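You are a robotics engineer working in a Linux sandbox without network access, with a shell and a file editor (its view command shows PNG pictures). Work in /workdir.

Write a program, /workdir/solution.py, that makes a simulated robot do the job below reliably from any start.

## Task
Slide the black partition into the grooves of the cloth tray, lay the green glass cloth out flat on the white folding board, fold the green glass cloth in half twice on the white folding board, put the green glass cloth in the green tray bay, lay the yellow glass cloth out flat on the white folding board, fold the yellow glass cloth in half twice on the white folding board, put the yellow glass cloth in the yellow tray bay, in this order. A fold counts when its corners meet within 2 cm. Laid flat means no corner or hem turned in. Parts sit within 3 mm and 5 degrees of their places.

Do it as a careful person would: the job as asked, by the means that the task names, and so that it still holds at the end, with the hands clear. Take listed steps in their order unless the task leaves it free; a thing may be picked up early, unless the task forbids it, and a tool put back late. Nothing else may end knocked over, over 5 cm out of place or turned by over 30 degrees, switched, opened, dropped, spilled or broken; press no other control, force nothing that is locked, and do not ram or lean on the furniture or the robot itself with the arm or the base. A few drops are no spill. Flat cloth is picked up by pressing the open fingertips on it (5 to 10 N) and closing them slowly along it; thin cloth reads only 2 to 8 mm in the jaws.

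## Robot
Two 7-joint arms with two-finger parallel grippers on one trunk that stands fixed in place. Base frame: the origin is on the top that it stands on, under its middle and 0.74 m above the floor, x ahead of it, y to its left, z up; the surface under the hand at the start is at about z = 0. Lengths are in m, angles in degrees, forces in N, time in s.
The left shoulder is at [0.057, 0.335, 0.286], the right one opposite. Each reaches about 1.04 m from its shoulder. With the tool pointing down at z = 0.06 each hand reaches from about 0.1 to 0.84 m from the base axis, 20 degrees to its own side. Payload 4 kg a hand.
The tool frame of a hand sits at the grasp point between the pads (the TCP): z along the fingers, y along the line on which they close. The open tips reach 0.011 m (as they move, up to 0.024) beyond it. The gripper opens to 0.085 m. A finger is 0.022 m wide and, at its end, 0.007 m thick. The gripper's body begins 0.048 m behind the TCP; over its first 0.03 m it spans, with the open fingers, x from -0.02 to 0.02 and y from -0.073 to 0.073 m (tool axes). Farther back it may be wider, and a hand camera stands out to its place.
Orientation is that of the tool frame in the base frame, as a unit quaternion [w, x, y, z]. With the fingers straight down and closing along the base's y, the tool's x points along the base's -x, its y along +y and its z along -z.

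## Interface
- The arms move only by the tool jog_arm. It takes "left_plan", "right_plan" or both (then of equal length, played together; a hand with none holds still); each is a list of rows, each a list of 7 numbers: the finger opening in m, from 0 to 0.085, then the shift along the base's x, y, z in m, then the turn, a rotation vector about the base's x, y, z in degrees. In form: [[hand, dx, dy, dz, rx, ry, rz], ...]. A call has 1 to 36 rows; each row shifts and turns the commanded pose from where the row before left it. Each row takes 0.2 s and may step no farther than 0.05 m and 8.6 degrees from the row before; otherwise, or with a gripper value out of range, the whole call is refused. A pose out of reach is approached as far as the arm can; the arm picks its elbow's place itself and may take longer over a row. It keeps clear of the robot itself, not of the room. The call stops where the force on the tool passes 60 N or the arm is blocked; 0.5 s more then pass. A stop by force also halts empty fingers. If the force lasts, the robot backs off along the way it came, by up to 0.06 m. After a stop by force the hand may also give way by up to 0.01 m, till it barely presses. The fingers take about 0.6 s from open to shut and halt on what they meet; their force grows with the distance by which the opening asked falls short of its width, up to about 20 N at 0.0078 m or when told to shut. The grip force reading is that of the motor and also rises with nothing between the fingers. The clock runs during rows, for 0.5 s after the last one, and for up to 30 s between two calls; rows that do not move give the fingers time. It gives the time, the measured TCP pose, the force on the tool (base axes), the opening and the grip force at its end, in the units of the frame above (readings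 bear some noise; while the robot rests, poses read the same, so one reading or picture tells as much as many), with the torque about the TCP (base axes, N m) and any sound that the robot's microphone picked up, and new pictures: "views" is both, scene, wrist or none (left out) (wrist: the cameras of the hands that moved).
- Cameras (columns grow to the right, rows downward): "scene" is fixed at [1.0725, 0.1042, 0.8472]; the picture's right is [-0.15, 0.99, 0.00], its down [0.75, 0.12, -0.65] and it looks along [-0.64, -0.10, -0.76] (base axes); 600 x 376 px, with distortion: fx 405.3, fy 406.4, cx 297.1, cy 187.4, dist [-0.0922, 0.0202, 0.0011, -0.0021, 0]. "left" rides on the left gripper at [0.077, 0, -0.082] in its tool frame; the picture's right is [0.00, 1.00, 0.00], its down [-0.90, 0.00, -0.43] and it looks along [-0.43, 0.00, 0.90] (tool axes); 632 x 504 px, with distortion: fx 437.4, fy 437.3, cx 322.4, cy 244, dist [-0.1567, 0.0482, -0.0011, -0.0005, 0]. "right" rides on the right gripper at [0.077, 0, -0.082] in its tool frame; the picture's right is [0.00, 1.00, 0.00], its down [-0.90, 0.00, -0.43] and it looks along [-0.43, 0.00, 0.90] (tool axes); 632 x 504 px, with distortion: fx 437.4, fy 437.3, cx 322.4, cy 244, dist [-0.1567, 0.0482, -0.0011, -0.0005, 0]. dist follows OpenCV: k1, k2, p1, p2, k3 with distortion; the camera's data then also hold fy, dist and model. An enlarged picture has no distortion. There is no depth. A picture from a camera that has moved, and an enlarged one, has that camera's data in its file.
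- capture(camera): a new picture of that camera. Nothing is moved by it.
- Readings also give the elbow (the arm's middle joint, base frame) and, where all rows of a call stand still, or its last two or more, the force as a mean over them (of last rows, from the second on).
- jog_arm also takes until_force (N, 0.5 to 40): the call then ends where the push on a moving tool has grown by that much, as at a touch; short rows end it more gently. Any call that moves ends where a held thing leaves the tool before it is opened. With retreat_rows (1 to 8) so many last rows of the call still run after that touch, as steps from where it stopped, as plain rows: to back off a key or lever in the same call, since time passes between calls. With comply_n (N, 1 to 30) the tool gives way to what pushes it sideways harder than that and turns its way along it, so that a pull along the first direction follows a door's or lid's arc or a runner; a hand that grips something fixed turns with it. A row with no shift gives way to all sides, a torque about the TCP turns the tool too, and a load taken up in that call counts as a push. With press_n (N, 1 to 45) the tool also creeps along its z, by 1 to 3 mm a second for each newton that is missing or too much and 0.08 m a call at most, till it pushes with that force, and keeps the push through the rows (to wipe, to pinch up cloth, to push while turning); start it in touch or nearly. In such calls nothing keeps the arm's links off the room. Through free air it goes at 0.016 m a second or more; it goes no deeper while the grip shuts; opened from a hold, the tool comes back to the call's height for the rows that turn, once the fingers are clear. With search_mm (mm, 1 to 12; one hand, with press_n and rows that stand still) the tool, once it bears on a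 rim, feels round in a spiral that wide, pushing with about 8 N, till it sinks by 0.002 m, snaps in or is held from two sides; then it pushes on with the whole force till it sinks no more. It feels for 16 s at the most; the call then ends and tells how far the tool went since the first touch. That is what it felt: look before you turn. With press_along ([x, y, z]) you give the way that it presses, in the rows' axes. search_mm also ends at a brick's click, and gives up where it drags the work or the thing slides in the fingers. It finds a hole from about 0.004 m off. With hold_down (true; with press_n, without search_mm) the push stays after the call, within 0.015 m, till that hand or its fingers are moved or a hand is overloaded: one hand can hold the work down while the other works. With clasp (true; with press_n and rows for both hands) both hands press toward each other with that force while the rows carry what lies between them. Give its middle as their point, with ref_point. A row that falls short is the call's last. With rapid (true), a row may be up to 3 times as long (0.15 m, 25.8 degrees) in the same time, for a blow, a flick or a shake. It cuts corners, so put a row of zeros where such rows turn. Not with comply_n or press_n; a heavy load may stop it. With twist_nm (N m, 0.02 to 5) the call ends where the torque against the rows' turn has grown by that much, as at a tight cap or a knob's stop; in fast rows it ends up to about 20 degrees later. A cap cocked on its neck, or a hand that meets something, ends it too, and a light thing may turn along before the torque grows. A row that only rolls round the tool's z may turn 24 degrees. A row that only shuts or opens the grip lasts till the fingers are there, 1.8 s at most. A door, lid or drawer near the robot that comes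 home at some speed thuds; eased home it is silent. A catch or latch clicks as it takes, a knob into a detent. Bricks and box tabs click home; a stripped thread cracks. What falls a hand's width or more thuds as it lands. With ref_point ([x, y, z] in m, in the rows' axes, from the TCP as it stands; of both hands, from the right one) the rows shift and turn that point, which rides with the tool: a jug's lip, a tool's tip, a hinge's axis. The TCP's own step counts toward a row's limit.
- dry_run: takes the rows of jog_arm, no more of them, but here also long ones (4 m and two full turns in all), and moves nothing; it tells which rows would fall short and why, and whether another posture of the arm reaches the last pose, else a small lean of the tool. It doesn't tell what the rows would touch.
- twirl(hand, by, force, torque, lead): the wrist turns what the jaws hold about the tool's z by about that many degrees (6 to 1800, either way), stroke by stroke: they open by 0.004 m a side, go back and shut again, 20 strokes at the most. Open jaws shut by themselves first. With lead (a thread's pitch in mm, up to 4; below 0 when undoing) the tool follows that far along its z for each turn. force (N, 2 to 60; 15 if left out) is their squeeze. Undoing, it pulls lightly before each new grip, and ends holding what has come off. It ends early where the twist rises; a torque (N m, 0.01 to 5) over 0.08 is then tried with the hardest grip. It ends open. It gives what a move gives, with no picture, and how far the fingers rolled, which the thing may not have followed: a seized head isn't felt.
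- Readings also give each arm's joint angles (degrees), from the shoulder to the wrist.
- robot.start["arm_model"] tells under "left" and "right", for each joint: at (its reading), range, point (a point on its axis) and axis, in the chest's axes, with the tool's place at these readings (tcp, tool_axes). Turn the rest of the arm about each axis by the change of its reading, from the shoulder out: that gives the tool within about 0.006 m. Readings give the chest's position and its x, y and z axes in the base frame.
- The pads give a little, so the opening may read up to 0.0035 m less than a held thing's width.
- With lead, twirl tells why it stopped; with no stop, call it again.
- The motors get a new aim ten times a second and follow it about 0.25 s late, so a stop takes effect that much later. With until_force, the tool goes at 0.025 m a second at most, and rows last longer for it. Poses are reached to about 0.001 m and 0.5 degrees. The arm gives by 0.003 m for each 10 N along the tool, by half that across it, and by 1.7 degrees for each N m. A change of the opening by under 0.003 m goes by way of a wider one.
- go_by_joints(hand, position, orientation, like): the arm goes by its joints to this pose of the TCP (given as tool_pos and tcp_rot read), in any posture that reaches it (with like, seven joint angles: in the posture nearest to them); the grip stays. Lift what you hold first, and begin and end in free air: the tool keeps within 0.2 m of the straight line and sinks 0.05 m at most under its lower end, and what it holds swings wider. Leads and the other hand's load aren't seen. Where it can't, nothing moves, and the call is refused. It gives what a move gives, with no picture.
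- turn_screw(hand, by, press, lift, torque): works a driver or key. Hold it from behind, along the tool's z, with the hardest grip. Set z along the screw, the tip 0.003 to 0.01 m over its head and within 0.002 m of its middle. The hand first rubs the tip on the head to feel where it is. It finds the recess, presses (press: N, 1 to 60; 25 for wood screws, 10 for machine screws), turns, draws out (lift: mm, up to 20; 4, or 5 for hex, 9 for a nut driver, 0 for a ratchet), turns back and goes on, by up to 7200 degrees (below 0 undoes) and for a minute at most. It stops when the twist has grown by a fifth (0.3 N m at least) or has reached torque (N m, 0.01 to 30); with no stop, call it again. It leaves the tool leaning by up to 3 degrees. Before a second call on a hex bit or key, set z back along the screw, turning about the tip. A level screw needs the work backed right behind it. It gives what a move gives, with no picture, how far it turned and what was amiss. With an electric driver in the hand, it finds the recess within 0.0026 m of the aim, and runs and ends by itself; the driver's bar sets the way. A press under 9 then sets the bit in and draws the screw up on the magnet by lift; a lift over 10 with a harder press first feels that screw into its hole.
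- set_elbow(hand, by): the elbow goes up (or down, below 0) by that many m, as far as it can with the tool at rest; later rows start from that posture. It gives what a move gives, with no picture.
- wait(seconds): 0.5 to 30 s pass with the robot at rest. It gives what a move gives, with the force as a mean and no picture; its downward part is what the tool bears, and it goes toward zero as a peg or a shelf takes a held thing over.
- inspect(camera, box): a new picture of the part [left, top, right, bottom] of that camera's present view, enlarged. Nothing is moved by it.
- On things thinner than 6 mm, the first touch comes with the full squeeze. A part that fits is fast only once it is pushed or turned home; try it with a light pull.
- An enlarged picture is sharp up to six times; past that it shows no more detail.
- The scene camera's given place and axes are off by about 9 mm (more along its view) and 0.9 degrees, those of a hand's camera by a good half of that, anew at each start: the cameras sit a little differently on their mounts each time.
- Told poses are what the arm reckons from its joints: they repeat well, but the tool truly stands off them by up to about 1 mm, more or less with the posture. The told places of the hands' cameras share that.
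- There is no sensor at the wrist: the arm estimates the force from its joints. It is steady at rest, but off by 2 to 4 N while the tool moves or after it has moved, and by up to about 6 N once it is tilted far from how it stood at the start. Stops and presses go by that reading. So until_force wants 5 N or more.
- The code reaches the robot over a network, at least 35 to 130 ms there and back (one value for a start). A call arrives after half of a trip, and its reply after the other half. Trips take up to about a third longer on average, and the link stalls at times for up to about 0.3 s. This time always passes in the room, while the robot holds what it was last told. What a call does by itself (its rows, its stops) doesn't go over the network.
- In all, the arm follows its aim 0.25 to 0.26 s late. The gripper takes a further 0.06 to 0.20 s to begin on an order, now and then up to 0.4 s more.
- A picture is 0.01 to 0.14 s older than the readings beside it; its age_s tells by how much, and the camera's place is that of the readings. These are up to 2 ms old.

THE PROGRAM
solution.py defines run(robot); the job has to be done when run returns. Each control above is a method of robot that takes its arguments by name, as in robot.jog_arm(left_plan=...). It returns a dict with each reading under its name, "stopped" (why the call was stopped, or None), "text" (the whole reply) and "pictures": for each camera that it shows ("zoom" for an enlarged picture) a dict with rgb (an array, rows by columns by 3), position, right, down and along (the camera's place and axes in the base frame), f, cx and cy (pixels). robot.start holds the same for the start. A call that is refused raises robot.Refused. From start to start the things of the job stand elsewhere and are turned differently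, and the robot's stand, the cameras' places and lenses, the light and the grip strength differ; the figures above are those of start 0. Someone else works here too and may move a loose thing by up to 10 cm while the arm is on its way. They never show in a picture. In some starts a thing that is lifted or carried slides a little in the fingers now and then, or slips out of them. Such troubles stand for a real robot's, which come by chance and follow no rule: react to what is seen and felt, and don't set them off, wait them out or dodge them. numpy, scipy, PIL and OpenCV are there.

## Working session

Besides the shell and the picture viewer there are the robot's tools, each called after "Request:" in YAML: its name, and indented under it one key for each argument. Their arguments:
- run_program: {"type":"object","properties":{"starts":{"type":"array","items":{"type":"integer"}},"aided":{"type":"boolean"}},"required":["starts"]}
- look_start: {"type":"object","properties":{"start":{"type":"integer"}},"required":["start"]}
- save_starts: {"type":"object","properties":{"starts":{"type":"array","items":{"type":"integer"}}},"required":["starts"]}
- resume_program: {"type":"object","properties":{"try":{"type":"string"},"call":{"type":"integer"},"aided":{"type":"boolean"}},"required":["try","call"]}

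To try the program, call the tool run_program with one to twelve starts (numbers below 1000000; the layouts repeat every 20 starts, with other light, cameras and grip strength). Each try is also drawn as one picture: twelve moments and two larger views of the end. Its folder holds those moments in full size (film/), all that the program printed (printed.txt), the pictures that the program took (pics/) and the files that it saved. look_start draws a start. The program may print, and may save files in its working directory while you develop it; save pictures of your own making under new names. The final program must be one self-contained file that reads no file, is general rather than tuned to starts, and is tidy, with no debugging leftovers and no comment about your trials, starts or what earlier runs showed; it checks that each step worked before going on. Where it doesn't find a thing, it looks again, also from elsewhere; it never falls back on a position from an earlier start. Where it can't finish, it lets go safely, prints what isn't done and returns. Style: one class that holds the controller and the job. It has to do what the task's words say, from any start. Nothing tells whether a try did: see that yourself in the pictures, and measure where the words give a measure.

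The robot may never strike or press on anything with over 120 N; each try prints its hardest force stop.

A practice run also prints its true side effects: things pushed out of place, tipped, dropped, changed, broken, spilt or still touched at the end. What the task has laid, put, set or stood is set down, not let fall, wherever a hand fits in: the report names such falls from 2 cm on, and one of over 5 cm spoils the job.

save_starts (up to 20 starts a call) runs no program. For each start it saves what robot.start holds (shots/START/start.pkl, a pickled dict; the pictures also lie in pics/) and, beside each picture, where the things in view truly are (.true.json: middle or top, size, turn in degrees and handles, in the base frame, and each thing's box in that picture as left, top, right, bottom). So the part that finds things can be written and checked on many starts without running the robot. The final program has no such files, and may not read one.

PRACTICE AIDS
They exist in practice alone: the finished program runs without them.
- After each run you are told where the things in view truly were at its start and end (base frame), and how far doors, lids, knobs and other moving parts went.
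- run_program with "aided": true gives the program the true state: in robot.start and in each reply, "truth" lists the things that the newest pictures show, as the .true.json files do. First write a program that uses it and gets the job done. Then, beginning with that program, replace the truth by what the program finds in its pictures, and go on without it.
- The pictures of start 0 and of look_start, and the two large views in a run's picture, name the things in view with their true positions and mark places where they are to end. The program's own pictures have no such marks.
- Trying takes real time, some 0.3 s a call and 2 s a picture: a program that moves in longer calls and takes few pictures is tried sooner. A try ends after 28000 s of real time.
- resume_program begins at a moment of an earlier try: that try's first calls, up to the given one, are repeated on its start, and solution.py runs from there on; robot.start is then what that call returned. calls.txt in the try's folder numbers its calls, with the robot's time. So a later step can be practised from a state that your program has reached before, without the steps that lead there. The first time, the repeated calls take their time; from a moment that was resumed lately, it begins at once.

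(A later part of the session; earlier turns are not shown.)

```bash
cd /workdir/dev; cat p0_*.py p1_*.py
```

```text
"""Fits the partition into the cloth tray, then lays out, folds and stores two glass cloths."""
import contextlib
import itertools
from types import SimpleNamespace

import cv2
import numpy as np
from scipy.ndimage import gaussian_filter1d, minimum_filter1d
from scipy.optimize import least_squares
from scipy.spatial.transform import Rotation

HANDS = ("left", "right")
SIDE = {"left": 1, "right": -1}
OTHER = {"left": "right", "right": "left"}
UP = np.array([0.0, 0.0, 1.0])
FINGERS_DOWN = Rotation.from_quat([0, 1, 0, 0])

OPEN = 0.085                                  # widest opening of the jaws
CAMERA = np.array([0.077, 0.0, -0.082])       # a hand's camera in its tool frame
WRIST = 0.3095                                # from the wrist's centre to the TCP
REACH = (0.3, 0.705)                          # nearest and farthest that the wrist is sent from its shoulder
YAW_RANGE = (-5.0, 275.0)                     # turns that suit the left wrist; mirrored for the right
REST_JOINTS = np.array([-45, 15, -45, 112, 12, 60, 80])
GIVE = 0.0003                                 # m for each N along the tool

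BOARD = (0.346, 0.356, 0.005)                 # size along its x and y, height of its top
TRAY = (0.38, 0.2, 0.036)
TRAY_FLOOR, TRAY_WALL = 0.004, 0.004
BAY_OFFSET = 0.094                            # from the grooves to the middle of a bay
LABEL = (0.16, 0.17)                          # the coloured floor of a bay
PARTITION = (0.003, 0.19, 0.06)
STAND = (0.03, 0.04)
CLOTH = 0.274                                 # side of a cloth
BITE = 0.052                                  # opening from which cloth is pinched up
PATIENCE = 2000                               # s of the robot's clock after which no cloth is laid out anew
TABLE = (0.05, 0.85, -0.6, 0.75)              # where things are looked for: x from, to, y from, to


class ClothJob:
    """The two-arm controller, its picture processing and the job."""

    def __init__(self, robot):
        self.robot = robot
        self.now = robot.start
        self.grip = {h: float(np.clip(self.now[h + "_opening"], 0, OPEN)) for h in HANDS}
        self.pressed = {h: 0.0 for h in HANDS}
        self.load = {h: None for h in HANDS}
        self.mount = {camera: np.zeros(6) for camera in (*HANDS, "scene")}
        self.shoulder = {h: np.add(self.now["chest position"], robot.start["arm_model"][h]["point"][1]) for h in HANDS}
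        self.board = self.tray = self.stand = self.edge = None
        self.overseen = False

    # ---------------------------------------------------------------- geometry

    @staticmethod
    def unit(v):
        return np.asarray(v, float) / max(np.linalg.norm(v), 1e-9)

    @staticmethod
    def way(degrees):
        """Level unit vector with this heading."""
        return np.array([np.cos(np.radians(degrees)), np.sin(np.radians(degrees))])

    @staticmethod
    def heading(v):
        return float(np.degrees(np.arctan2(v[1], v[0])))

    @staticmethod
    def wrap(degrees, period=360.0):
        return (degrees + period / 2) % period - period / 2

    @classmethod
    def at(cls, frame, x, y, z=None):
        """Base position of a point given in a level frame (x, y, heading)."""
        xy = np.array(frame[:2]) + x * cls.way(frame[2]) + y * cls.way(frame[2] + 90)
        return xy if z is None else np.append(xy, z)

    @classmethod
    def rectangle(cls, frame, size, z=None):
        """The corners, counterclockwise, of a level rectangle round a frame."""
        return np.array([cls.at(frame, sx * size[0] / 2, sy * size[1] / 2, z) for sx, sy in ((1, -1), (1, 1), (-1, 1), (-1, -1))])

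    @classmethod
    def within(cls, frame, points):
        """Level base positions expressed in a frame (x, y, heading)."""
        d = np.asarray(points)[..., :2] - frame[:2]
        return np.stack([d @ cls.way(frame[2]), d @ cls.way(frame[2] + 90)], -1)

    @staticmethod
    def pose(position, yaw, lean=(0.0, 0.0)):
        """A tool pose: position, turn about the vertical, and the degrees by which the fingers lean to x and y."""
        return np.array([*position, yaw, *lean], float)

    @staticmethod
    def attitude(pose):
        lean = Rotation.from_rotvec([pose[5], -pose[4], 0], degrees=True)
        return lean * Rotation.from_euler("z", pose[3], degrees=True) * FINGERS_DOWN

    @classmethod
    def as_pose(cls, position, attitude, rough_yaw):
        along = attitude.apply(UP)
        lean = cls.unit(along[:2]) * np.degrees(np.arctan2(np.hypot(*along[:2]), -along[2]))
        upright = Rotation.from_rotvec([lean[1], -lean[0], 0], degrees=True).inv() * attitude
        return cls.pose(position, rough_yaw + cls.wrap(cls.heading(upright.apply([-1, 0, 0])) - rough_yaw), lean)

    @staticmethod
    def tip_length(opening):
        """How far the fingertips reach beyond the TCP."""
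        return 0.0248 - 1.9 * opening ** 2

    # ---------------------------------------------------------------- moving

    def where(self, hand):
        """The measured pose, its yaw unwound by the readings of the wrist's two rolling joints."""
        (w, x, y, z), joints = self.now[hand + "_tcp_rot"], self.now[hand + "_joint angles"]
        rough = SIDE[hand] * (160 - joints[4] - joints[6])
        return self.as_pose(self.now[hand + "_tool_pos"], Rotation.from_quat([x, y, z, w]), rough)

    def force(self, hand):
        return np.array(self.now[hand + "_ft_force"], float)

    def holds(self, hand):
        return self.grip[hand] == 0 and self.now[hand + "_opening"] > 0.0014

    def is_at(self, hand, pose):
        now = self.where(hand)
        return np.linalg.norm(now[:3] - pose[:3]) < 0.008 and (self.attitude(now) * self.attitude(pose).inv()).magnitude() < 0.08

    def yaws(self, hand, yaw, period=180.0):
        """The yaws that this wrist can take and that equal this one but for whole periods."""
        options = self.wrap(yaw, period) + period * np.arange(-3, 4)
        return [y for y in options if YAW_RANGE[0] <= SIDE[hand] * y <= YAW_RANGE[1]]

    def stretch(self, hand, pose):
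        """Distance from the shoulder to the wrist at this pose."""
        return np.linalg.norm(pose[:3] - WRIST * self.attitude(pose).apply(UP) - self.shoulder[hand])

    def in_reach(self, hand, pose, way=None):
        """This pose, leaned (in line with the shoulder, or along a given line) as far as the reach demands."""
        outward = self.unit(pose[:2] - self.shoulder[hand][:2])
        way = outward if way is None else way * np.sign(way @ outward + 1e-9)
        pose = pose.copy()
        while self.stretch(hand, pose) > REACH[1] and np.hypot(*pose[4:]) < 50:
            pose[4:] += way
        while self.stretch(hand, pose) < REACH[0] and pose[4:] @ way > -30:
            pose[4:] -= way
        return pose

    def tips(self, hand):
        """Where the fingertips are."""
        pose = self.where(hand)
        return pose[:3] + self.tip_length(self.grip[hand]) * self.attitude(pose).apply(UP)

    def by_tips(self, hand, tips, yaw, lean=(0.0, 0.0), way=None):
        """The pose, in reach, that brings the lowest edge of the fingertips to this place."""
        length = self.tip_length(self.grip[hand])
        pose = self.in_reach(hand, self.pose(tips + length * UP, yaw, lean), way)
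        across, _, along = self.attitude(pose).as_matrix().T
        pose[:3] = tips - length * along + 0.01 * abs(across[2]) * UP
        return pose

    def jog(self, plans, **options):
        """Plays rows of any number; tells whether all of them ran."""
        for first in range(0, len(next(iter(plans.values()))), 36):
            rows = {h + "_plan": np.array(plan[first:first + 36], float).tolist() for h, plan in plans.items()}
            self.now = self.robot.jog_arm(**rows, **options)
            if self.now["stopped"]:
                return False
        return True

    def move(self, routes, step=0.045, turn=8.0, rest=0, **options):
        """Takes one or both hands through their lists of poses, in step with each other; tells whether they got there."""
        last = {h: self.where(h) for h in routes}
        for h in routes:
            last[h][:3] += GIVE * self.pressed[h] * self.attitude(last[h]).apply(UP)
            self.pressed[h] = 0.0
        plans = {h: [] for h in routes}
        for goals in zip(*routes.values()):
            legs = {h: goal - last[h] for h, goal in zip(routes, goals)}
            count = max(max(np.linalg.norm(d[:3]) / step, (abs(d[3]) + np.hypot(*d[4:])) / turn) for d in legs.values())
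            count = max(1, int(np.ceil(count)))
            for h, leg in legs.items():
                for _ in range(count):
                    goal = last[h] + leg / count
                    roll = (self.attitude(goal) * self.attitude(last[h]).inv()).as_rotvec(degrees=True)
                    plans[h].append([self.grip[h], *leg[:3] / count, *roll])
                    last[h] = goal
        for h in routes:
            plans[h] += [[self.grip[h]] + [0] * 6] * rest
        return self.jog(plans, **options) and all(self.is_at(h, route[-1]) for h, route in routes.items())

    def travel(self, goals, height=0.16, rest=1):
        """Brings empty hands to these poses, clear of all that is on the table; an idle hand goes aside meanwhile."""
        idle = [h for h in HANDS if h not in goals and not self.load[h]]
        aside = {h: self.rest_pose(h) for h in idle if not self.is_at(h, self.rest_pose(h))}
        arrived = self.cross_over({**aside, **goals}, height, rest)
        strayed = [h for h, goal in goals.items() if not (arrived or self.is_at(h, goal))]
        for h in idle + strayed:
            self.straighten(h)
        return not strayed or self.cross_over(goals, height, rest)

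    def cross_over(self, goals, height, rest):
        """Takes the hands up to this height, across, and down to their goals."""
        routes = {}
        for h, goal in goals.items():
            rise, over = self.where(h), goal.copy()
            rise[2], over[2] = max(rise[2], height), max(over[2], height)
            routes[h] = [self.in_reach(h, rise), self.in_reach(h, over), goal]
        for k in (2, 0):
            if all(np.allclose(r[k], r[1] if k else self.where(h), atol=1e-3) for h, r in routes.items()):
                routes = {h: r[:k] + r[k + 1:] for h, r in routes.items()}
        return (not routes or self.move(routes, step=0.07, turn=15.0, rest=rest, rapid=True)
                or self.move({h: [goal] for h, goal in goals.items()}, rest=rest))

    def park(self):
        self.travel({}, rest=0)

    def rest_pose(self, hand):
        return self.pose((0.36, SIDE[hand] * 0.42, 0.26), SIDE[hand] * 90)

    def straighten(self, hand):
        """Puts an empty arm right, at rest, if its elbow has sunk or swung inward, or if its joints have wound up."""
        pose, elbow = self.rest_pose(hand), self.now[hand + "_elbow"]
        if SIDE[hand] * elbow[1] < 0.27 or elbow[2] < 0.65:
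            self.now = self.robot.set_elbow(hand=hand, by=0.2)
        if self.is_at(hand, pose) and np.all(np.abs(self.now[hand + "_joint angles"] - REST_JOINTS) < (75, 60, 75, 60, 75, 55, 90)):
            return
        x, y, z, w = self.attitude(pose).as_quat()
        with contextlib.suppress(self.robot.Refused):
            self.now = self.robot.go_by_joints(hand=hand, position=pose[:3].tolist(), orientation=[w, x, y, z], like=REST_JOINTS.tolist())

    def set_grip(self, hands, opening, rows=2):
        for h in hands:
            self.grip[h] = opening
        self.jog({h: [[opening] + [0] * 6] * rows for h in hands})

    def lift(self, hands, by, step=0.025, **options):
        return self.move({h: [self.where(h) + [0, 0, by, 0, 0, 0]] for h in hands}, step=step, **options)

    def let_go(self, hands, opening):
        self.set_grip(hands, opening)
        self.load.update({h: None for h in hands})
        self.lift(hands, 0.07)
```

```bash
cd /workdir/dev; cat p2_*.py p3_*.py
```

```text
    # ---------------------------------------------------------------- pictures

    @staticmethod
    def axes(pic):
        return np.stack([pic["right"], pic["down"], pic["along"]], 1)

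    @classmethod
    def remounted(cls, pic, error):
        """The picture with its told place and axes corrected by the error of the camera's mount."""
        u, _, v = np.linalg.svd(pic["told"][1])
        axes = u @ v @ Rotation.from_rotvec(error[3:]).as_matrix()
        return dict(pic, position=pic["told"][0] + u @ v @ error[:3], right=axes[:, 0], down=axes[:, 1], along=axes[:, 2])

    def calibrated(self, pic, camera):
        pic = {"fy": pic["f"], "dist": np.zeros(5), **pic, "camera": camera, "told": (pic["position"], self.axes(pic)),
               "opening": self.now.get(camera + "_opening")}
        return self.remounted(pic, self.mount[camera])

    def picture(self, camera):
        return self.calibrated(self.robot.capture(camera=camera)["pictures"][camera], camera)

    def close_up(self, frame, size):
        """An enlarged picture, by the scene camera, of a level rectangle."""
        whole = self.calibrated(self.robot.start["pictures"]["scene"], "scene")
        pixels = np.clip(self.project(whole, self.rectangle(frame, size, 0.0)), 0, whole["rgb"].shape[1::-1])
        box = [int(v) for v in (*pixels.min(0), *pixels.max(0))]
        return self.calibrated(self.robot.inspect(camera="scene", box=box)["pictures"]["zoom"], "scene")

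    def view_pose(self, hand, target, height, yaw, slant=15.0):
        """Where the hand has to be for its camera, at this height, to see the target slanting down."""
        camera = np.append(target[:2] - self.way(yaw) * height * np.tan(np.radians(slant)), height)
        upright = self.pose((0, 0, 0), yaw)
        return self.in_reach(hand, self.pose(camera - self.attitude(upright).apply(CAMERA), yaw))

    def view(self, hand, target, height, yaw, slant=15.0):
        self.grip[hand] = OPEN
        self.travel({hand: self.view_pose(hand, target, height, yaw, slant)}, rest=2)
        return self.picture(hand)

    def survey(self):
        """Pictures of the table: by the scene camera, then by the hands' cameras from several places."""
        self.park()
        yield self.picture("scene")
        for hand, spots in (("left", ((0.47, 0.13), (0.46, 0.44), (0.33, 0.2))), ("right", ((0.5, -0.22), (0.33, -0.2)))):
            for spot in spots:
                yield self.view(hand, np.array(spot), 0.55, SIDE[hand] * 5, 17)

    def search(self, finder, name):
        for pic in self.survey():
            found = finder(pic)
            if found is not None:
                return found
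        raise RuntimeError("the %s was not found" % name)

    @classmethod
    def project(cls, pic, points):
        local = (np.asarray(points, float) - pic["position"]) @ cls.axes(pic)
        x, y = np.moveaxis(local[..., :2] / np.maximum(local[..., 2:], 1e-6), -1, 0)
        k1, k2, p1, p2, k3 = pic["dist"]
        r2 = np.minimum(x * x + y * y, 2.0)
        gain = 1 + r2 * (k1 + r2 * (k2 + r2 * k3))
        u = x * gain + 2 * p1 * x * y + p2 * (r2 + 2 * x * x)
        v = y * gain + p1 * (r2 + 2 * y * y) + 2 * p2 * x * y
        return np.stack([pic["cx"] + pic["f"] * u, pic["cy"] + pic["fy"] * v], -1).astype(np.float32)

    @staticmethod
    def unhidden(pic, pixels):
        """Which pixels lie in the picture and are not covered by the camera's own fingers."""
        u, v = pixels[..., 0], pixels[..., 1]
        rows, columns = pic["rgb"].shape[:2]
        inside = (u > 2) & (u < columns - 3) & (v > 2) & (v < rows - 3)
        if pic["camera"] == "scene":
            return inside
        beyond_tips = v < pic["cy"] + (0.12 if pic["opening"] > 0.08 else 0.03) * pic["f"]
        return inside & (beyond_tips | (np.abs(u - pic["cx"]) < (3.9 * pic["opening"] - 0.06) * pic["f"]))

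    @classmethod
    def top_view(cls, pic, box, z, cell):
        """The picture as a map of the level z (rows along x, columns along y), and which cells it shows."""
        x, y = np.meshgrid(np.arange(box[0], box[1], cell), np.arange(box[2], box[3], cell), indexing="ij")
        pixels = cls.project(pic, np.stack([x, y, np.full_like(x, z)], -1))
        return cv2.remap(pic["rgb"], pixels, None, cv2.INTER_LINEAR).astype(np.float32), cls.unhidden(pic, pixels)

    @staticmethod
    def coloured(image, colour):
        """Mask of the green or the yellow parts of an image."""
        red, green, blue = np.moveaxis(np.log(cv2.GaussianBlur(image, (0, 0), 0.8) + 8), -1, 0)
        tint = green - (red + blue) / 2
        if colour == "green":
            return (tint > 0.11) & (green > red + 0.07) & (green > blue - 0.03) & (green > 3.6)
        return (tint > 0.14) & (red > blue + 0.55) & (red > green - 0.03) & (red > 3.9)

    @classmethod
    def rectangles(cls, mask, box, cell, clean):
        """For each patch of a map: its frame (y along the longer side), length, width and how well it fills them."""
        mask = cv2.morphologyEx(mask.astype(np.uint8), cv2.MORPH_OPEN, np.ones((int(clean / cell) | 1,) * 2))
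        for contour in cv2.findContours(mask, cv2.RETR_EXTERNAL, cv2.CHAIN_APPROX_SIMPLE)[0]:
            corners = cv2.boxPoints(cv2.minAreaRect(contour))[:, ::-1] * cell + [box[0], box[2]]
            short, long = sorted((corners[1] - corners[0], corners[2] - corners[1]), key=np.linalg.norm)
            length, width = np.linalg.norm(long), np.linalg.norm(short)
            frame = np.array([*corners.mean(0), cls.wrap(cls.heading(long) - 90, 180)])
            yield frame, length, width, cv2.contourArea(contour) * cell ** 2 / max(length * width, 1e-9)

    def spot_board(self, pic):
        image, shown = self.top_view(pic, TABLE, BOARD[2], 0.004)
        white = image.min(2) * shown
        for share in (0.7, 0.8, 0.6):
            for frame, length, width, fill in self.rectangles(white > share * np.percentile(white, 96), TABLE, 0.004, 0.06):
                if 0.32 < width and length < 0.39 and fill > 0.85:
                    return np.array([*frame[:2], self.wrap(frame[2], 90)])
        return None

    def spot_tray(self, pic):
        """The tray's frame; its x points to the green bay."""
        image, shown = self.top_view(pic, TABLE, TRAY_FLOOR, 0.003)
        labels = [[frame for frame, length, width, fill in self.rectangles(self.coloured(image, c) & shown, TABLE, 0.003, 0.009)
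                   if 0.1 < width and length < 0.19 and fill > 0.82] for c in ("green", "yellow")]
        for green in labels[0]:
            for yellow in labels[1]:
                apart = green[:2] - yellow[:2]
                if abs(np.linalg.norm(apart) - 2 * BAY_OFFSET) < 0.03:
                    return np.array([*(green[:2] + yellow[:2]) / 2, self.heading(apart)])
        return None

    def dark_patches(self, pic, z):
        """Frames of the dark grey patches of the partition's size that the left hand reaches, the likeliest first."""
        image, shown = self.top_view(pic, TABLE, z, 0.002)
        red, green, blue = np.moveaxis(image + 1, -1, 0)
        table = shown & (blue > 1.2 * red)
        if not table.any():
            return []
        grey = shown & (blue / red < 0.89 * np.median((blue / red)[table])) & (blue > 0.6 * green)
        found = []
        for darkness in (0.55, 0.85):
            dark = cv2.morphologyEx(np.uint8(grey & (blue < darkness * np.median(blue[table]))), cv2.MORPH_CLOSE, np.ones((3, 3)))
            for frame, length, width, fill in self.rectangles(dark, TABLE, 0.002, 0.006):
                known = any(np.linalg.norm(frame[:2] - other[:2]) < 0.015 for _, other in found)
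                if 0.16 < length < 0.27 and width < 0.11 and fill > 0.5 and frame[0] > 0.15 and frame[1] > -0.15 and not known:
                    found.append((abs(length - PARTITION[1]) + 0.3 * abs(width - PARTITION[2]) - 0.05 * fill, frame))
        return [frame for _, frame in sorted(found, key=lambda patch: patch[0])]

    # ---------------------------------------------------------------- fitting outlines

    @staticmethod
    def contrast(pic, kind):
        """An image in which a thing of this kind is brighter than what surrounds it."""
        red, green, blue = np.moveaxis(pic["rgb"].astype(np.float32), -1, 0)
        return {"white": red, "label": green - np.minimum(red, blue), "black": -100 * np.log(blue + 30)}[kind]

    @classmethod
    def outer_edges(cls, pic, frame, size, kind):
        """The outline of a box on the table; each edge is (one end, other end, way out, kind of contrast)."""
        edges = []
        for k in range(4):
            out = np.append(cls.way(frame[2] + 90 * k), 0)
            top, foot = cls.rectangle(frame, size, size[2]), cls.rectangle(frame, size, 0.0)
            corners = foot if size[2] > 0.01 and (pic["position"] - top[k]) @ out > 0 else top
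            edges.append((corners[k], corners[(k + 1) % 4], out, kind))
        return edges

    @classmethod
    def label_edges(cls, pic, tray, size=LABEL):
        return [edge for side in (1, -1) for edge in
                cls.outer_edges(pic, (*cls.at(tray, side * BAY_OFFSET, 0), tray[2]), (*size, TRAY_FLOOR), "label")]

    @classmethod
    def edge_rays(cls, pic, edge, span):
        """Rays (in the camera's axes) to where the picture shows this edge, at most span from where it should be."""
        a, b, out, kind = edge
        spots = a + np.linspace(0.06, 0.94, 25)[:, None] * (b - a)
        offsets = np.arange(-span, span + 1e-9, 0.00025)
        pixels = cls.project(pic, spots[:, None] + offsets[:, None] * out)
        profile = cv2.remap(cls.contrast(pic, kind), pixels, None, cv2.INTER_LINEAR)
        slope = -4 * np.gradient(cv2.GaussianBlur(profile, (0, 0), 2.5, sigmaY=0.01), axis=1)
        shown = cls.unhidden(pic, pixels)
        peak, row = (slope * shown).argmax(1), np.arange(len(spots))
        k = np.clip(peak, 4, len(offsets) - 5)
        good = (k == peak) & (slope[row, k] > 5) & shown[row, k - 4] & shown[row, k + 4]
        before, top, after = (slope[row, k + d] for d in (-1, 0, 1))
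        found = offsets[k] + 0.000125 * (before - after) / np.minimum(before - 2 * top + after, -1e-9)
        return ((spots + found[:, None] * out)[good] - pic["position"]) @ cls.axes(pic)

    @classmethod
    def fit(cls, model, guess, spread, spans):
        """Fits numbers so that the edges lie on the pictures; model(numbers) lists (picture, edges).

        Gives the numbers and the share of the expected edge points that agree with them."""
        numbers = guess = np.array(guess, float)

        def misses(x):
            rows = []
            for (pic, edges), found in zip(model(x), rays):
                for (a, b, _, _), ray in zip(edges, found):
                    normal = cls.unit(np.cross(a - pic["position"], b - a))
                    rows.append(ray @ cls.axes(pic).T @ normal / 0.0004)
            return np.concatenate(rows + [2 * (x - guess) / spread])

        for span in spans:
            rays = [[cls.edge_rays(pic, edge, span) for edge in edges] for pic, edges in model(numbers)]
            result = least_squares(misses, numbers, x_scale=spread, loss="cauchy" if span < 0.01 else "soft_l1", max_nfev=25)
            numbers = result.x
        expected = sum(cls.unhidden(pic, cls.project(pic, a + np.linspace(0.06, 0.94, 25)[:, None] * (b - a))).sum()
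                       for pic, edges in model(numbers) for a, b, _, _ in edges)
        return numbers, np.sum(np.abs(result.fun[:-len(guess)]) < 3) / max(expected, 20)

    def fit_tray(self, pic, guess):
        """The tray's frame, if the picture shows it near this guess."""
        frame, share = self.fit(lambda x: [(pic, self.label_edges(pic, x) + self.outer_edges(pic, x, TRAY, "white"))],
                                guess, np.array([0.05, 0.05, 10]), (0.012, 0.005, 0.002))
        return frame if share > 0.35 else None

    def follow_tray(self):
        """Checks that the tray is where it was measured, and finds it anew if it is not."""
        def measure(near):
            return self.fit_tray(self.close_up(near, (0.5, 0.3)) if self.overseen else self.view("left", near, 0.4, 90, 13), near)

        if self.load["left"] and not self.overseen:
            return
        frame = measure(self.tray)
        if frame is None:
            guess = self.spot_tray(self.picture("scene"))
            if guess is None and any(self.load.values()):
                return
            guess = self.search(self.spot_tray, "cloth tray") if guess is None else guess
            frame = measure(guess)
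            frame = guess if frame is None else frame
        if np.linalg.norm(frame[:2] - self.tray[:2]) > 0.004 or abs(frame[2] - self.tray[2]) > 1.5:
            self.tray = frame

    def table_edge(self, pic):
        """The board's x at which the table ends; None where the picture shows no end within reach."""
        xs = np.arange(BOARD[0] / 2 + 0.012, BOARD[0] / 2 + 0.12, 0.001)
        pixels = self.project(pic, [[self.at(self.board, x, y, 0.0) for x in xs] for y in np.linspace(-0.14, 0.14, 29)])
        strip = np.log(cv2.remap(pic["rgb"], pixels, None, cv2.INTER_LINEAR) + 8.0)
        hue = np.ma.median(np.ma.array(strip[..., 2] - strip[..., 0], mask=~self.unhidden(pic, pixels)), axis=0)
        change = np.ma.filled(np.abs(hue[6:] - hue[:-6]), 0)
        return xs[change.argmax() + 3] if change.max() > 0.2 else None

    def calibrate(self):
        """Finds the board, the tray and the table's far edge, and from several views the errors of the camera mounts.

        Notes whether the scene camera oversees the board from the front, where the arms are not in its way."""
        board, tray = self.search(self.spot_board, "folding board"), self.search(self.spot_tray, "cloth tray")
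        of_board = [self.view(hand, self.at(board, x, SIDE[hand] * y), height, SIDE[hand] * yaw) for hand in ("right", "left")
                    for x, y, height, yaw in ((-0.02, 0.1, 0.4, 90), (-0.04, -0.02, 0.36, 10), (-0.07, 0.16, 0.27, 10),
                                              (-0.12, 0.13, 0.26, 180), (-0.12, -0.05, 0.3, 180))]
        of_tray = [self.view("left", self.at(tray, x, y), height, yaw, 13)
                   for x, y, height, yaw in ((0.06, 0.04, 0.3, 180), (-0.04, -0.04, 0.3, 180), (0, 0.02, 0.4, 90))]

        def by_hands(x):
            seen = [self.remounted(p, x[:6] if p["camera"] == "left" else x[6:12]) for p in of_board + of_tray]
            return ([(p, self.outer_edges(p, x[12:15], (*x[18:20], BOARD[2]), "white")) for p in seen[:len(of_board)]]
                    + [(p, self.label_edges(p, x[15:18], x[20:22])) for p in seen[len(of_board):]])

        def by_scene(x):
            p = self.remounted(overview, x)
            return [(p, self.outer_edges(p, self.board, BOARD, "white") + self.label_edges(p, self.tray)
                     + self.outer_edges(p, self.tray, TRAY, "white"))]

        guess = [*np.zeros(12), *self.refine(board, of_board, self.spot_board),
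                 *self.refine(tray, of_tray, self.spot_tray), *BOARD[:2], *LABEL]
        spread = np.array(([0.004] * 3 + [0.008] * 3) * 2 + [0.05, 0.05, 10] * 2 + [0.003] * 4)
        x, share = self.fit(by_hands, guess, spread, (0.02, 0.01, 0.004, 0.002))
        if share < 0.75:
            return False
        self.mount["left"], self.mount["right"], self.board, self.tray = x[:6], x[6:12], x[12:15], x[15:18]
        ends = [x for x in (self.table_edge(self.remounted(p, self.mount[p["camera"]])) for p in of_board) if x is not None]
        self.edge = np.median(ends) if len(ends) > 1 else None
        self.park()
        overview = self.close_up((*(self.board[:2] * 0.62 + self.tray[:2] * 0.38), self.board[2]), (0.46, 0.7))
        spotted = self.spot_board(self.remounted(overview, np.zeros(6)))
        shift = np.zeros(2) if spotted is None else self.board[:2] - spotted[:2]
        guess = np.append(np.append(shift, 0) @ overview["told"][1], np.zeros(3))
        self.mount["scene"], share = self.fit(by_scene, guess, np.full(6, 0.02), (0.012, 0.006, 0.003))
        self.overseen = share > 0.4 and overview["position"][0] > self.board[0]
        if share <= 0.4:
            self.mount["scene"] = guess
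        return True

    @staticmethod
    def refine(frame, pictures, finder):
        """The middle one of the frames that these closer pictures give, if they give any."""
        return np.median([found for found in map(finder, pictures) if found is not None] or [frame], axis=0)

    # ---------------------------------------------------------------- the partition

    @classmethod
    def plate_edges(cls, pic, centre, turn):
        """The partition's outline as this picture shows it; turn gives its axes (thickness, length, height)."""
        normal, along, up = turn.as_matrix().T
        facing = np.sign((pic["position"] - centre) @ normal) * normal * PARTITION[0] / 2
        edges = []
        for out, reach, run in ((up, 2, along), (-up, 2, along), (along, 1, up), (-along, 1, up)):
            middle = centre + out * PARTITION[reach] / 2
            middle = middle - facing * np.sign((pic["position"] - middle) @ out)
            half = run * PARTITION[3 - reach] / 2
            edges.append((middle - half, middle + half, out, "black"))
        return edges

    def fit_plate(self, pictures, frame, z, standing):
        """The partition near this frame and height: its frame, how far it is tilted from lying flat, and how well it fits."""
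        def model(x):
            turn = Rotation.from_euler("yxz", [x[4], x[5], x[2]], degrees=True)
            return [(pic, self.plate_edges(pic, x[[0, 1, 3]], turn)) for pic in pictures]

        spread = np.array([0.03, 0.03, 10, *((1e-5, 1e-3, 1e-3) if standing else (0.01, 20, 5))])
        x, share = self.fit(model, [*frame, z, 0 if standing else 90, 0], spread, (0.02, 0.008, 0.003))
        return SimpleNamespace(frame=x[:3], tilt=np.hypot(x[4] - 90, x[5]), standing=standing, share=share)

    def face_views(self, frame):
        """Two pictures of the partition's face."""
        yaw = min(self.yaws("left", frame[2]), key=lambda y: abs(y - 170))
        return [self.view("left", self.at(frame, 0, y), 0.26, yaw, slant) for y, slant in ((0.03, 28), (-0.03, 20))]

    def measure_plate(self, guess):
        """The partition, standing or lying, if closer views show it near this frame."""
        views, plates = self.face_views(guess), []
        for z, standing in ((PARTITION[2] / 2 + min(self.walls_round(guess), TRAY_FLOOR), True), (0.008, False)):
            near = [frame for pic in views for frame in self.dark_patches(pic, z) if np.linalg.norm(frame[:2] - guess[:2]) < 0.06]
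            plates.append(self.fit_plate(views, (near + [guess])[0], z, standing))
        best = max(plates, key=lambda plate: plate.share + 0.1 * plate.standing)
        return best if best.share > (0.6 if best.standing else 0.85) or self.in_grooves(best) else None

    def find_partition(self):
        """Looks for the partition at the board's near edge, then all over the table."""
        def finder(pic):
            return next(filter(None, map(self.measure_plate, self.dark_patches(pic, PARTITION[2] / 3)[:2])), None)

        return finder(self.view("left", self.at(self.board, -BOARD[0] / 2, 0), 0.38, 180, 17)) or self.search(finder, "partition")

    def still_stands(self, pic, frame):
        """Whether the picture shows the partition's top edge where it was measured."""
        across = np.linspace(-0.004, 0.004, 17)
        strip = [[self.at(frame, x, y, PARTITION[2]) for x in across] for y in np.linspace(-0.05, 0.05, 60)]
        profile = np.median(cv2.remap(pic["rgb"].astype(np.float32), self.project(pic, strip), None, cv2.INTER_LINEAR), axis=0)
        return np.abs(profile[3:] - profile[:-3]).sum(1).max() > 14

    def walls_round(self, frame):
        """The height of the tray's walls if this place lies within them."""
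        return TRAY[2] if np.all(np.abs(self.within(self.tray, frame)) < np.array(TRAY[:2]) / 2) else 0.0

    def close_on_plate(self, centre):
        """Shuts the left hand on the partition's top edge and notes how it sits in the tool frame."""
        self.set_grip(["left"], 0.0, 4)
        tool = self.where("left")
        self.load["left"] = SimpleNamespace(cloth=False, centre=self.attitude(tool).inv().apply(centre - tool[:3]) * [1, 0, 1],
                                            turn=FINGERS_DOWN.inv() * Rotation.from_euler("z", -90, degrees=True))
        return self.holds("left")

    def take_standing(self, frame):
        """Draws the standing partition up out of its stand."""
        yaw = min(self.yaws("left", frame[2] + 90), key=lambda y: abs(y - 90))
        self.grip["left"] = 0.05
        return (self.travel({"left": self.pose(self.at(frame, 0.03, 0, 0.12), yaw)}, rest=2)
                and self.still_stands(self.picture("left"), frame)
                and self.move({"left": [self.pose(self.at(frame, 0, 0, 0.092), yaw)]}, rest=1)
                and self.move({"left": [self.pose(self.at(frame, 0, 0, 0.053), yaw)]}, until_force=8)
                and self.close_on_plate(self.at(frame, 0, 0, PARTITION[2] / 2))
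                and self.lift(["left"], 0.032 + self.walls_round(frame), step=0.012))

    def take_lying(self, plate):
        """Picks the lying partition up by its long edges and hands it to the left hand; a tilted one is first laid flat."""
        yaw = min(self.yaws("right", plate.frame[2] + 90), key=lambda y: abs(y + 90))
        place, self.grip["right"] = plate.frame[:2] - 0.06 * self.way(yaw), 0.074
        above, down = (self.by_tips("right", np.append(place, z), yaw, way=self.way(yaw)) for z in (0.04 + self.walls_round(plate.frame), -0.005))
        if not self.travel({"right": above}):
            return False
        self.move({"right": [down]}, step=0.005, until_force=6)
        self.lift(["right"], 0.0035 - GIVE * min(self.force("right")[2], 0))
        self.set_grip(["right"], 0.0, 3)
        self.load["right"] = SimpleNamespace(cloth=False)
        if not (0.04 < self.now["right_opening"] < 0.064 and self.lift(["right"], 0.025 + self.walls_round(plate.frame), step=0.012)):
            return False
        if plate.tilt > 8 or self.now["right_opening"] < 0.055:
            self.move({"right": [self.pose(self.at(self.board, 0, 0.06, self.where("right")[2]), self.board[2] - 90)]}, step=0.03)
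            return False
        centre, sideways = self.at(self.board, 0, 0, 0.065), self.way(self.board[2] + 90)
        giving, taking = self.pose(centre, self.board[2], 45 * sideways), self.pose(centre, self.board[2] + 180, -45 * sideways)
        giving[:3] -= self.attitude(giving).apply([-0.06, 0, self.tip_length(PARTITION[2]) - PARTITION[0] / 2])
        self.grip["left"] = 0.04
        if not (self.move({"right": [giving]}, step=0.03) and self.travel({"left": self.backed(taking, 0.075)})
                and self.holds("right") and self.move({"left": [self.backed(taking, 0.023)]}, until_force=10)
                and self.close_on_plate(centre)):
            return False
        self.set_grip(["right"], OPEN)
        self.load["right"] = None
        self.move({"right": [self.backed(giving, 0.06)]}, step=0.02)
        self.park()
        return self.move({"left": [self.pose(centre + 0.025 * UP, self.board[2] + 180)]}, step=0.02)

    def backed(self, pose, by):
        """This pose, drawn back along the fingers."""
        return pose - np.append(by * self.attitude(pose).apply(UP), np.zeros(3))

    def check_hold(self):
        """Shows the held partition to the right camera and notes how it sits in the fingers now."""
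        hold = self.load["left"]
        if not self.move({"left": [self.pose(self.at(self.board, 0.0, 0.03, 0.095), self.board[2] + 90)]}, step=0.035):
            return False
        tool, attitude = self.where("left"), self.attitude(self.where("left"))
        centre, turn = tool[:3] + attitude.apply(hold.centre), attitude * hold.turn
        self.grip["right"] = OPEN
        watch = self.pose((0, 0, 0), self.board[2] - 5, 28 * self.way(self.board[2]))
        watch[:3] = self.at(self.board, -0.26, 0.0, 0.25) - self.attitude(watch).apply(CAMERA)
        self.travel({"right": watch}, rest=2)
        pic = self.picture("right")
        self.park()

        def slid(x):
            along, up = turn.apply([0, 1, 0]), attitude.apply(-UP)
            return centre + x[0] * along + x[1] * up, turn * Rotation.from_euler("x", x[2], degrees=True)

        x, share = self.fit(lambda x: [(pic, self.plate_edges(pic, *slid(x)))], np.zeros(3),
                            np.array([0.02, 0.02, 15]), (0.02, 0.008, 0.003))
        if share > 0.4 and (np.hypot(*x[:2]) > 0.002 or abs(x[2]) > 1):
            hold.centre, hold.turn = attitude.inv().apply(slid(x)[0] - tool[:3]), attitude.inv() * slid(x)[1]
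        return self.holds("left")

    def over_grooves(self, bottom, shift=0.0):
        """The pose of the left hand that holds the partition in line with the grooves, its lower edge at this height."""
        frame, hold = np.array([*self.tray[:2], self.wrap(self.tray[2], 180)]), self.load["left"]
        attitude = Rotation.from_euler("z", frame[2], degrees=True) * hold.turn.inv()
        return self.as_pose(self.at(frame, 0, shift, bottom + PARTITION[2] / 2) - attitude.apply(hold.centre), attitude, 90)

    def slide_in(self, shift):
        """Lowers the held partition into the grooves; tells whether it went home."""
        self.follow_tray()
        self.lift(["left"], 0.02)
        if not self.move({"left": [self.over_grooves(TRAY[2] + 0.015)]}, step=0.035, rest=2):
            return False
        tray = self.fit_tray(self.picture("left"), self.tray)
        if tray is None or not self.holds("left"):
            return False
        if np.linalg.norm(tray[:2] - self.tray[:2]) > 0.0015 or abs(tray[2] - self.tray[2]) > 0.6:
            self.tray = tray
        self.move({"left": [self.over_grooves(TRAY[2] + 0.004, shift)]}, step=0.02, rest=1)
        self.move({"left": [self.over_grooves(TRAY_FLOOR - 0.003, shift)]}, step=0.005, until_force=10)
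        short = self.where("left")[2] - self.over_grooves(TRAY_FLOOR)[2]
        if short > 0.008 and self.holds("left"):
            self.lift(["left"], TRAY[2] + 0.02 - short, step=0.015)
        return short <= 0.008

    def in_grooves(self, plate):
        return (plate.standing and plate.share > 0.3 and np.linalg.norm(plate.frame[:2] - self.tray[:2]) < 0.004
                and abs(self.wrap(plate.frame[2] - self.tray[2], 180)) < 3)

    def sits_in_grooves(self):
        return self.in_grooves(self.fit_plate(self.face_views(self.tray), self.tray, TRAY_FLOOR + PARTITION[2] / 2, True))

    def fit_partition(self):
        """One go at bringing the partition from wherever it is into the grooves; tells whether it is seen sitting there."""
        self.follow_tray()
        plate = self.find_partition()
        if self.in_grooves(plate):
            return True
        if plate.standing and not self.walls_round(plate.frame):
            self.stand = plate.frame
        if not (self.take_standing(plate.frame) if plate.standing else self.take_lying(plate)):
            return False
        for shift in (0.0, 0.0015, -0.0015, 0.0):
            if not self.check_hold():
                break
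            if self.slide_in(shift):
                self.let_go(["left"], 0.03)
                if self.sits_in_grooves():
                    return True
                self.park()
                self.follow_tray()
                return self.sits_in_grooves()
        return False

    def set_plate_down(self, hand):
        """Lowers the partition, if this hand still has it, onto the board and lets go."""
        if self.holds(hand):
            here = self.where(hand)
            self.move({hand: [self.pose(self.at(self.board, 0, 0.03, max(here[2], 0.06)), here[3])]}, step=0.03)
            self.lift([hand], -self.where(hand)[2], step=0.005, until_force=6)
            self.lift([hand], 0.001)
        self.let_go([hand], min(self.now[hand + "_opening"] + 0.025, OPEN))
```

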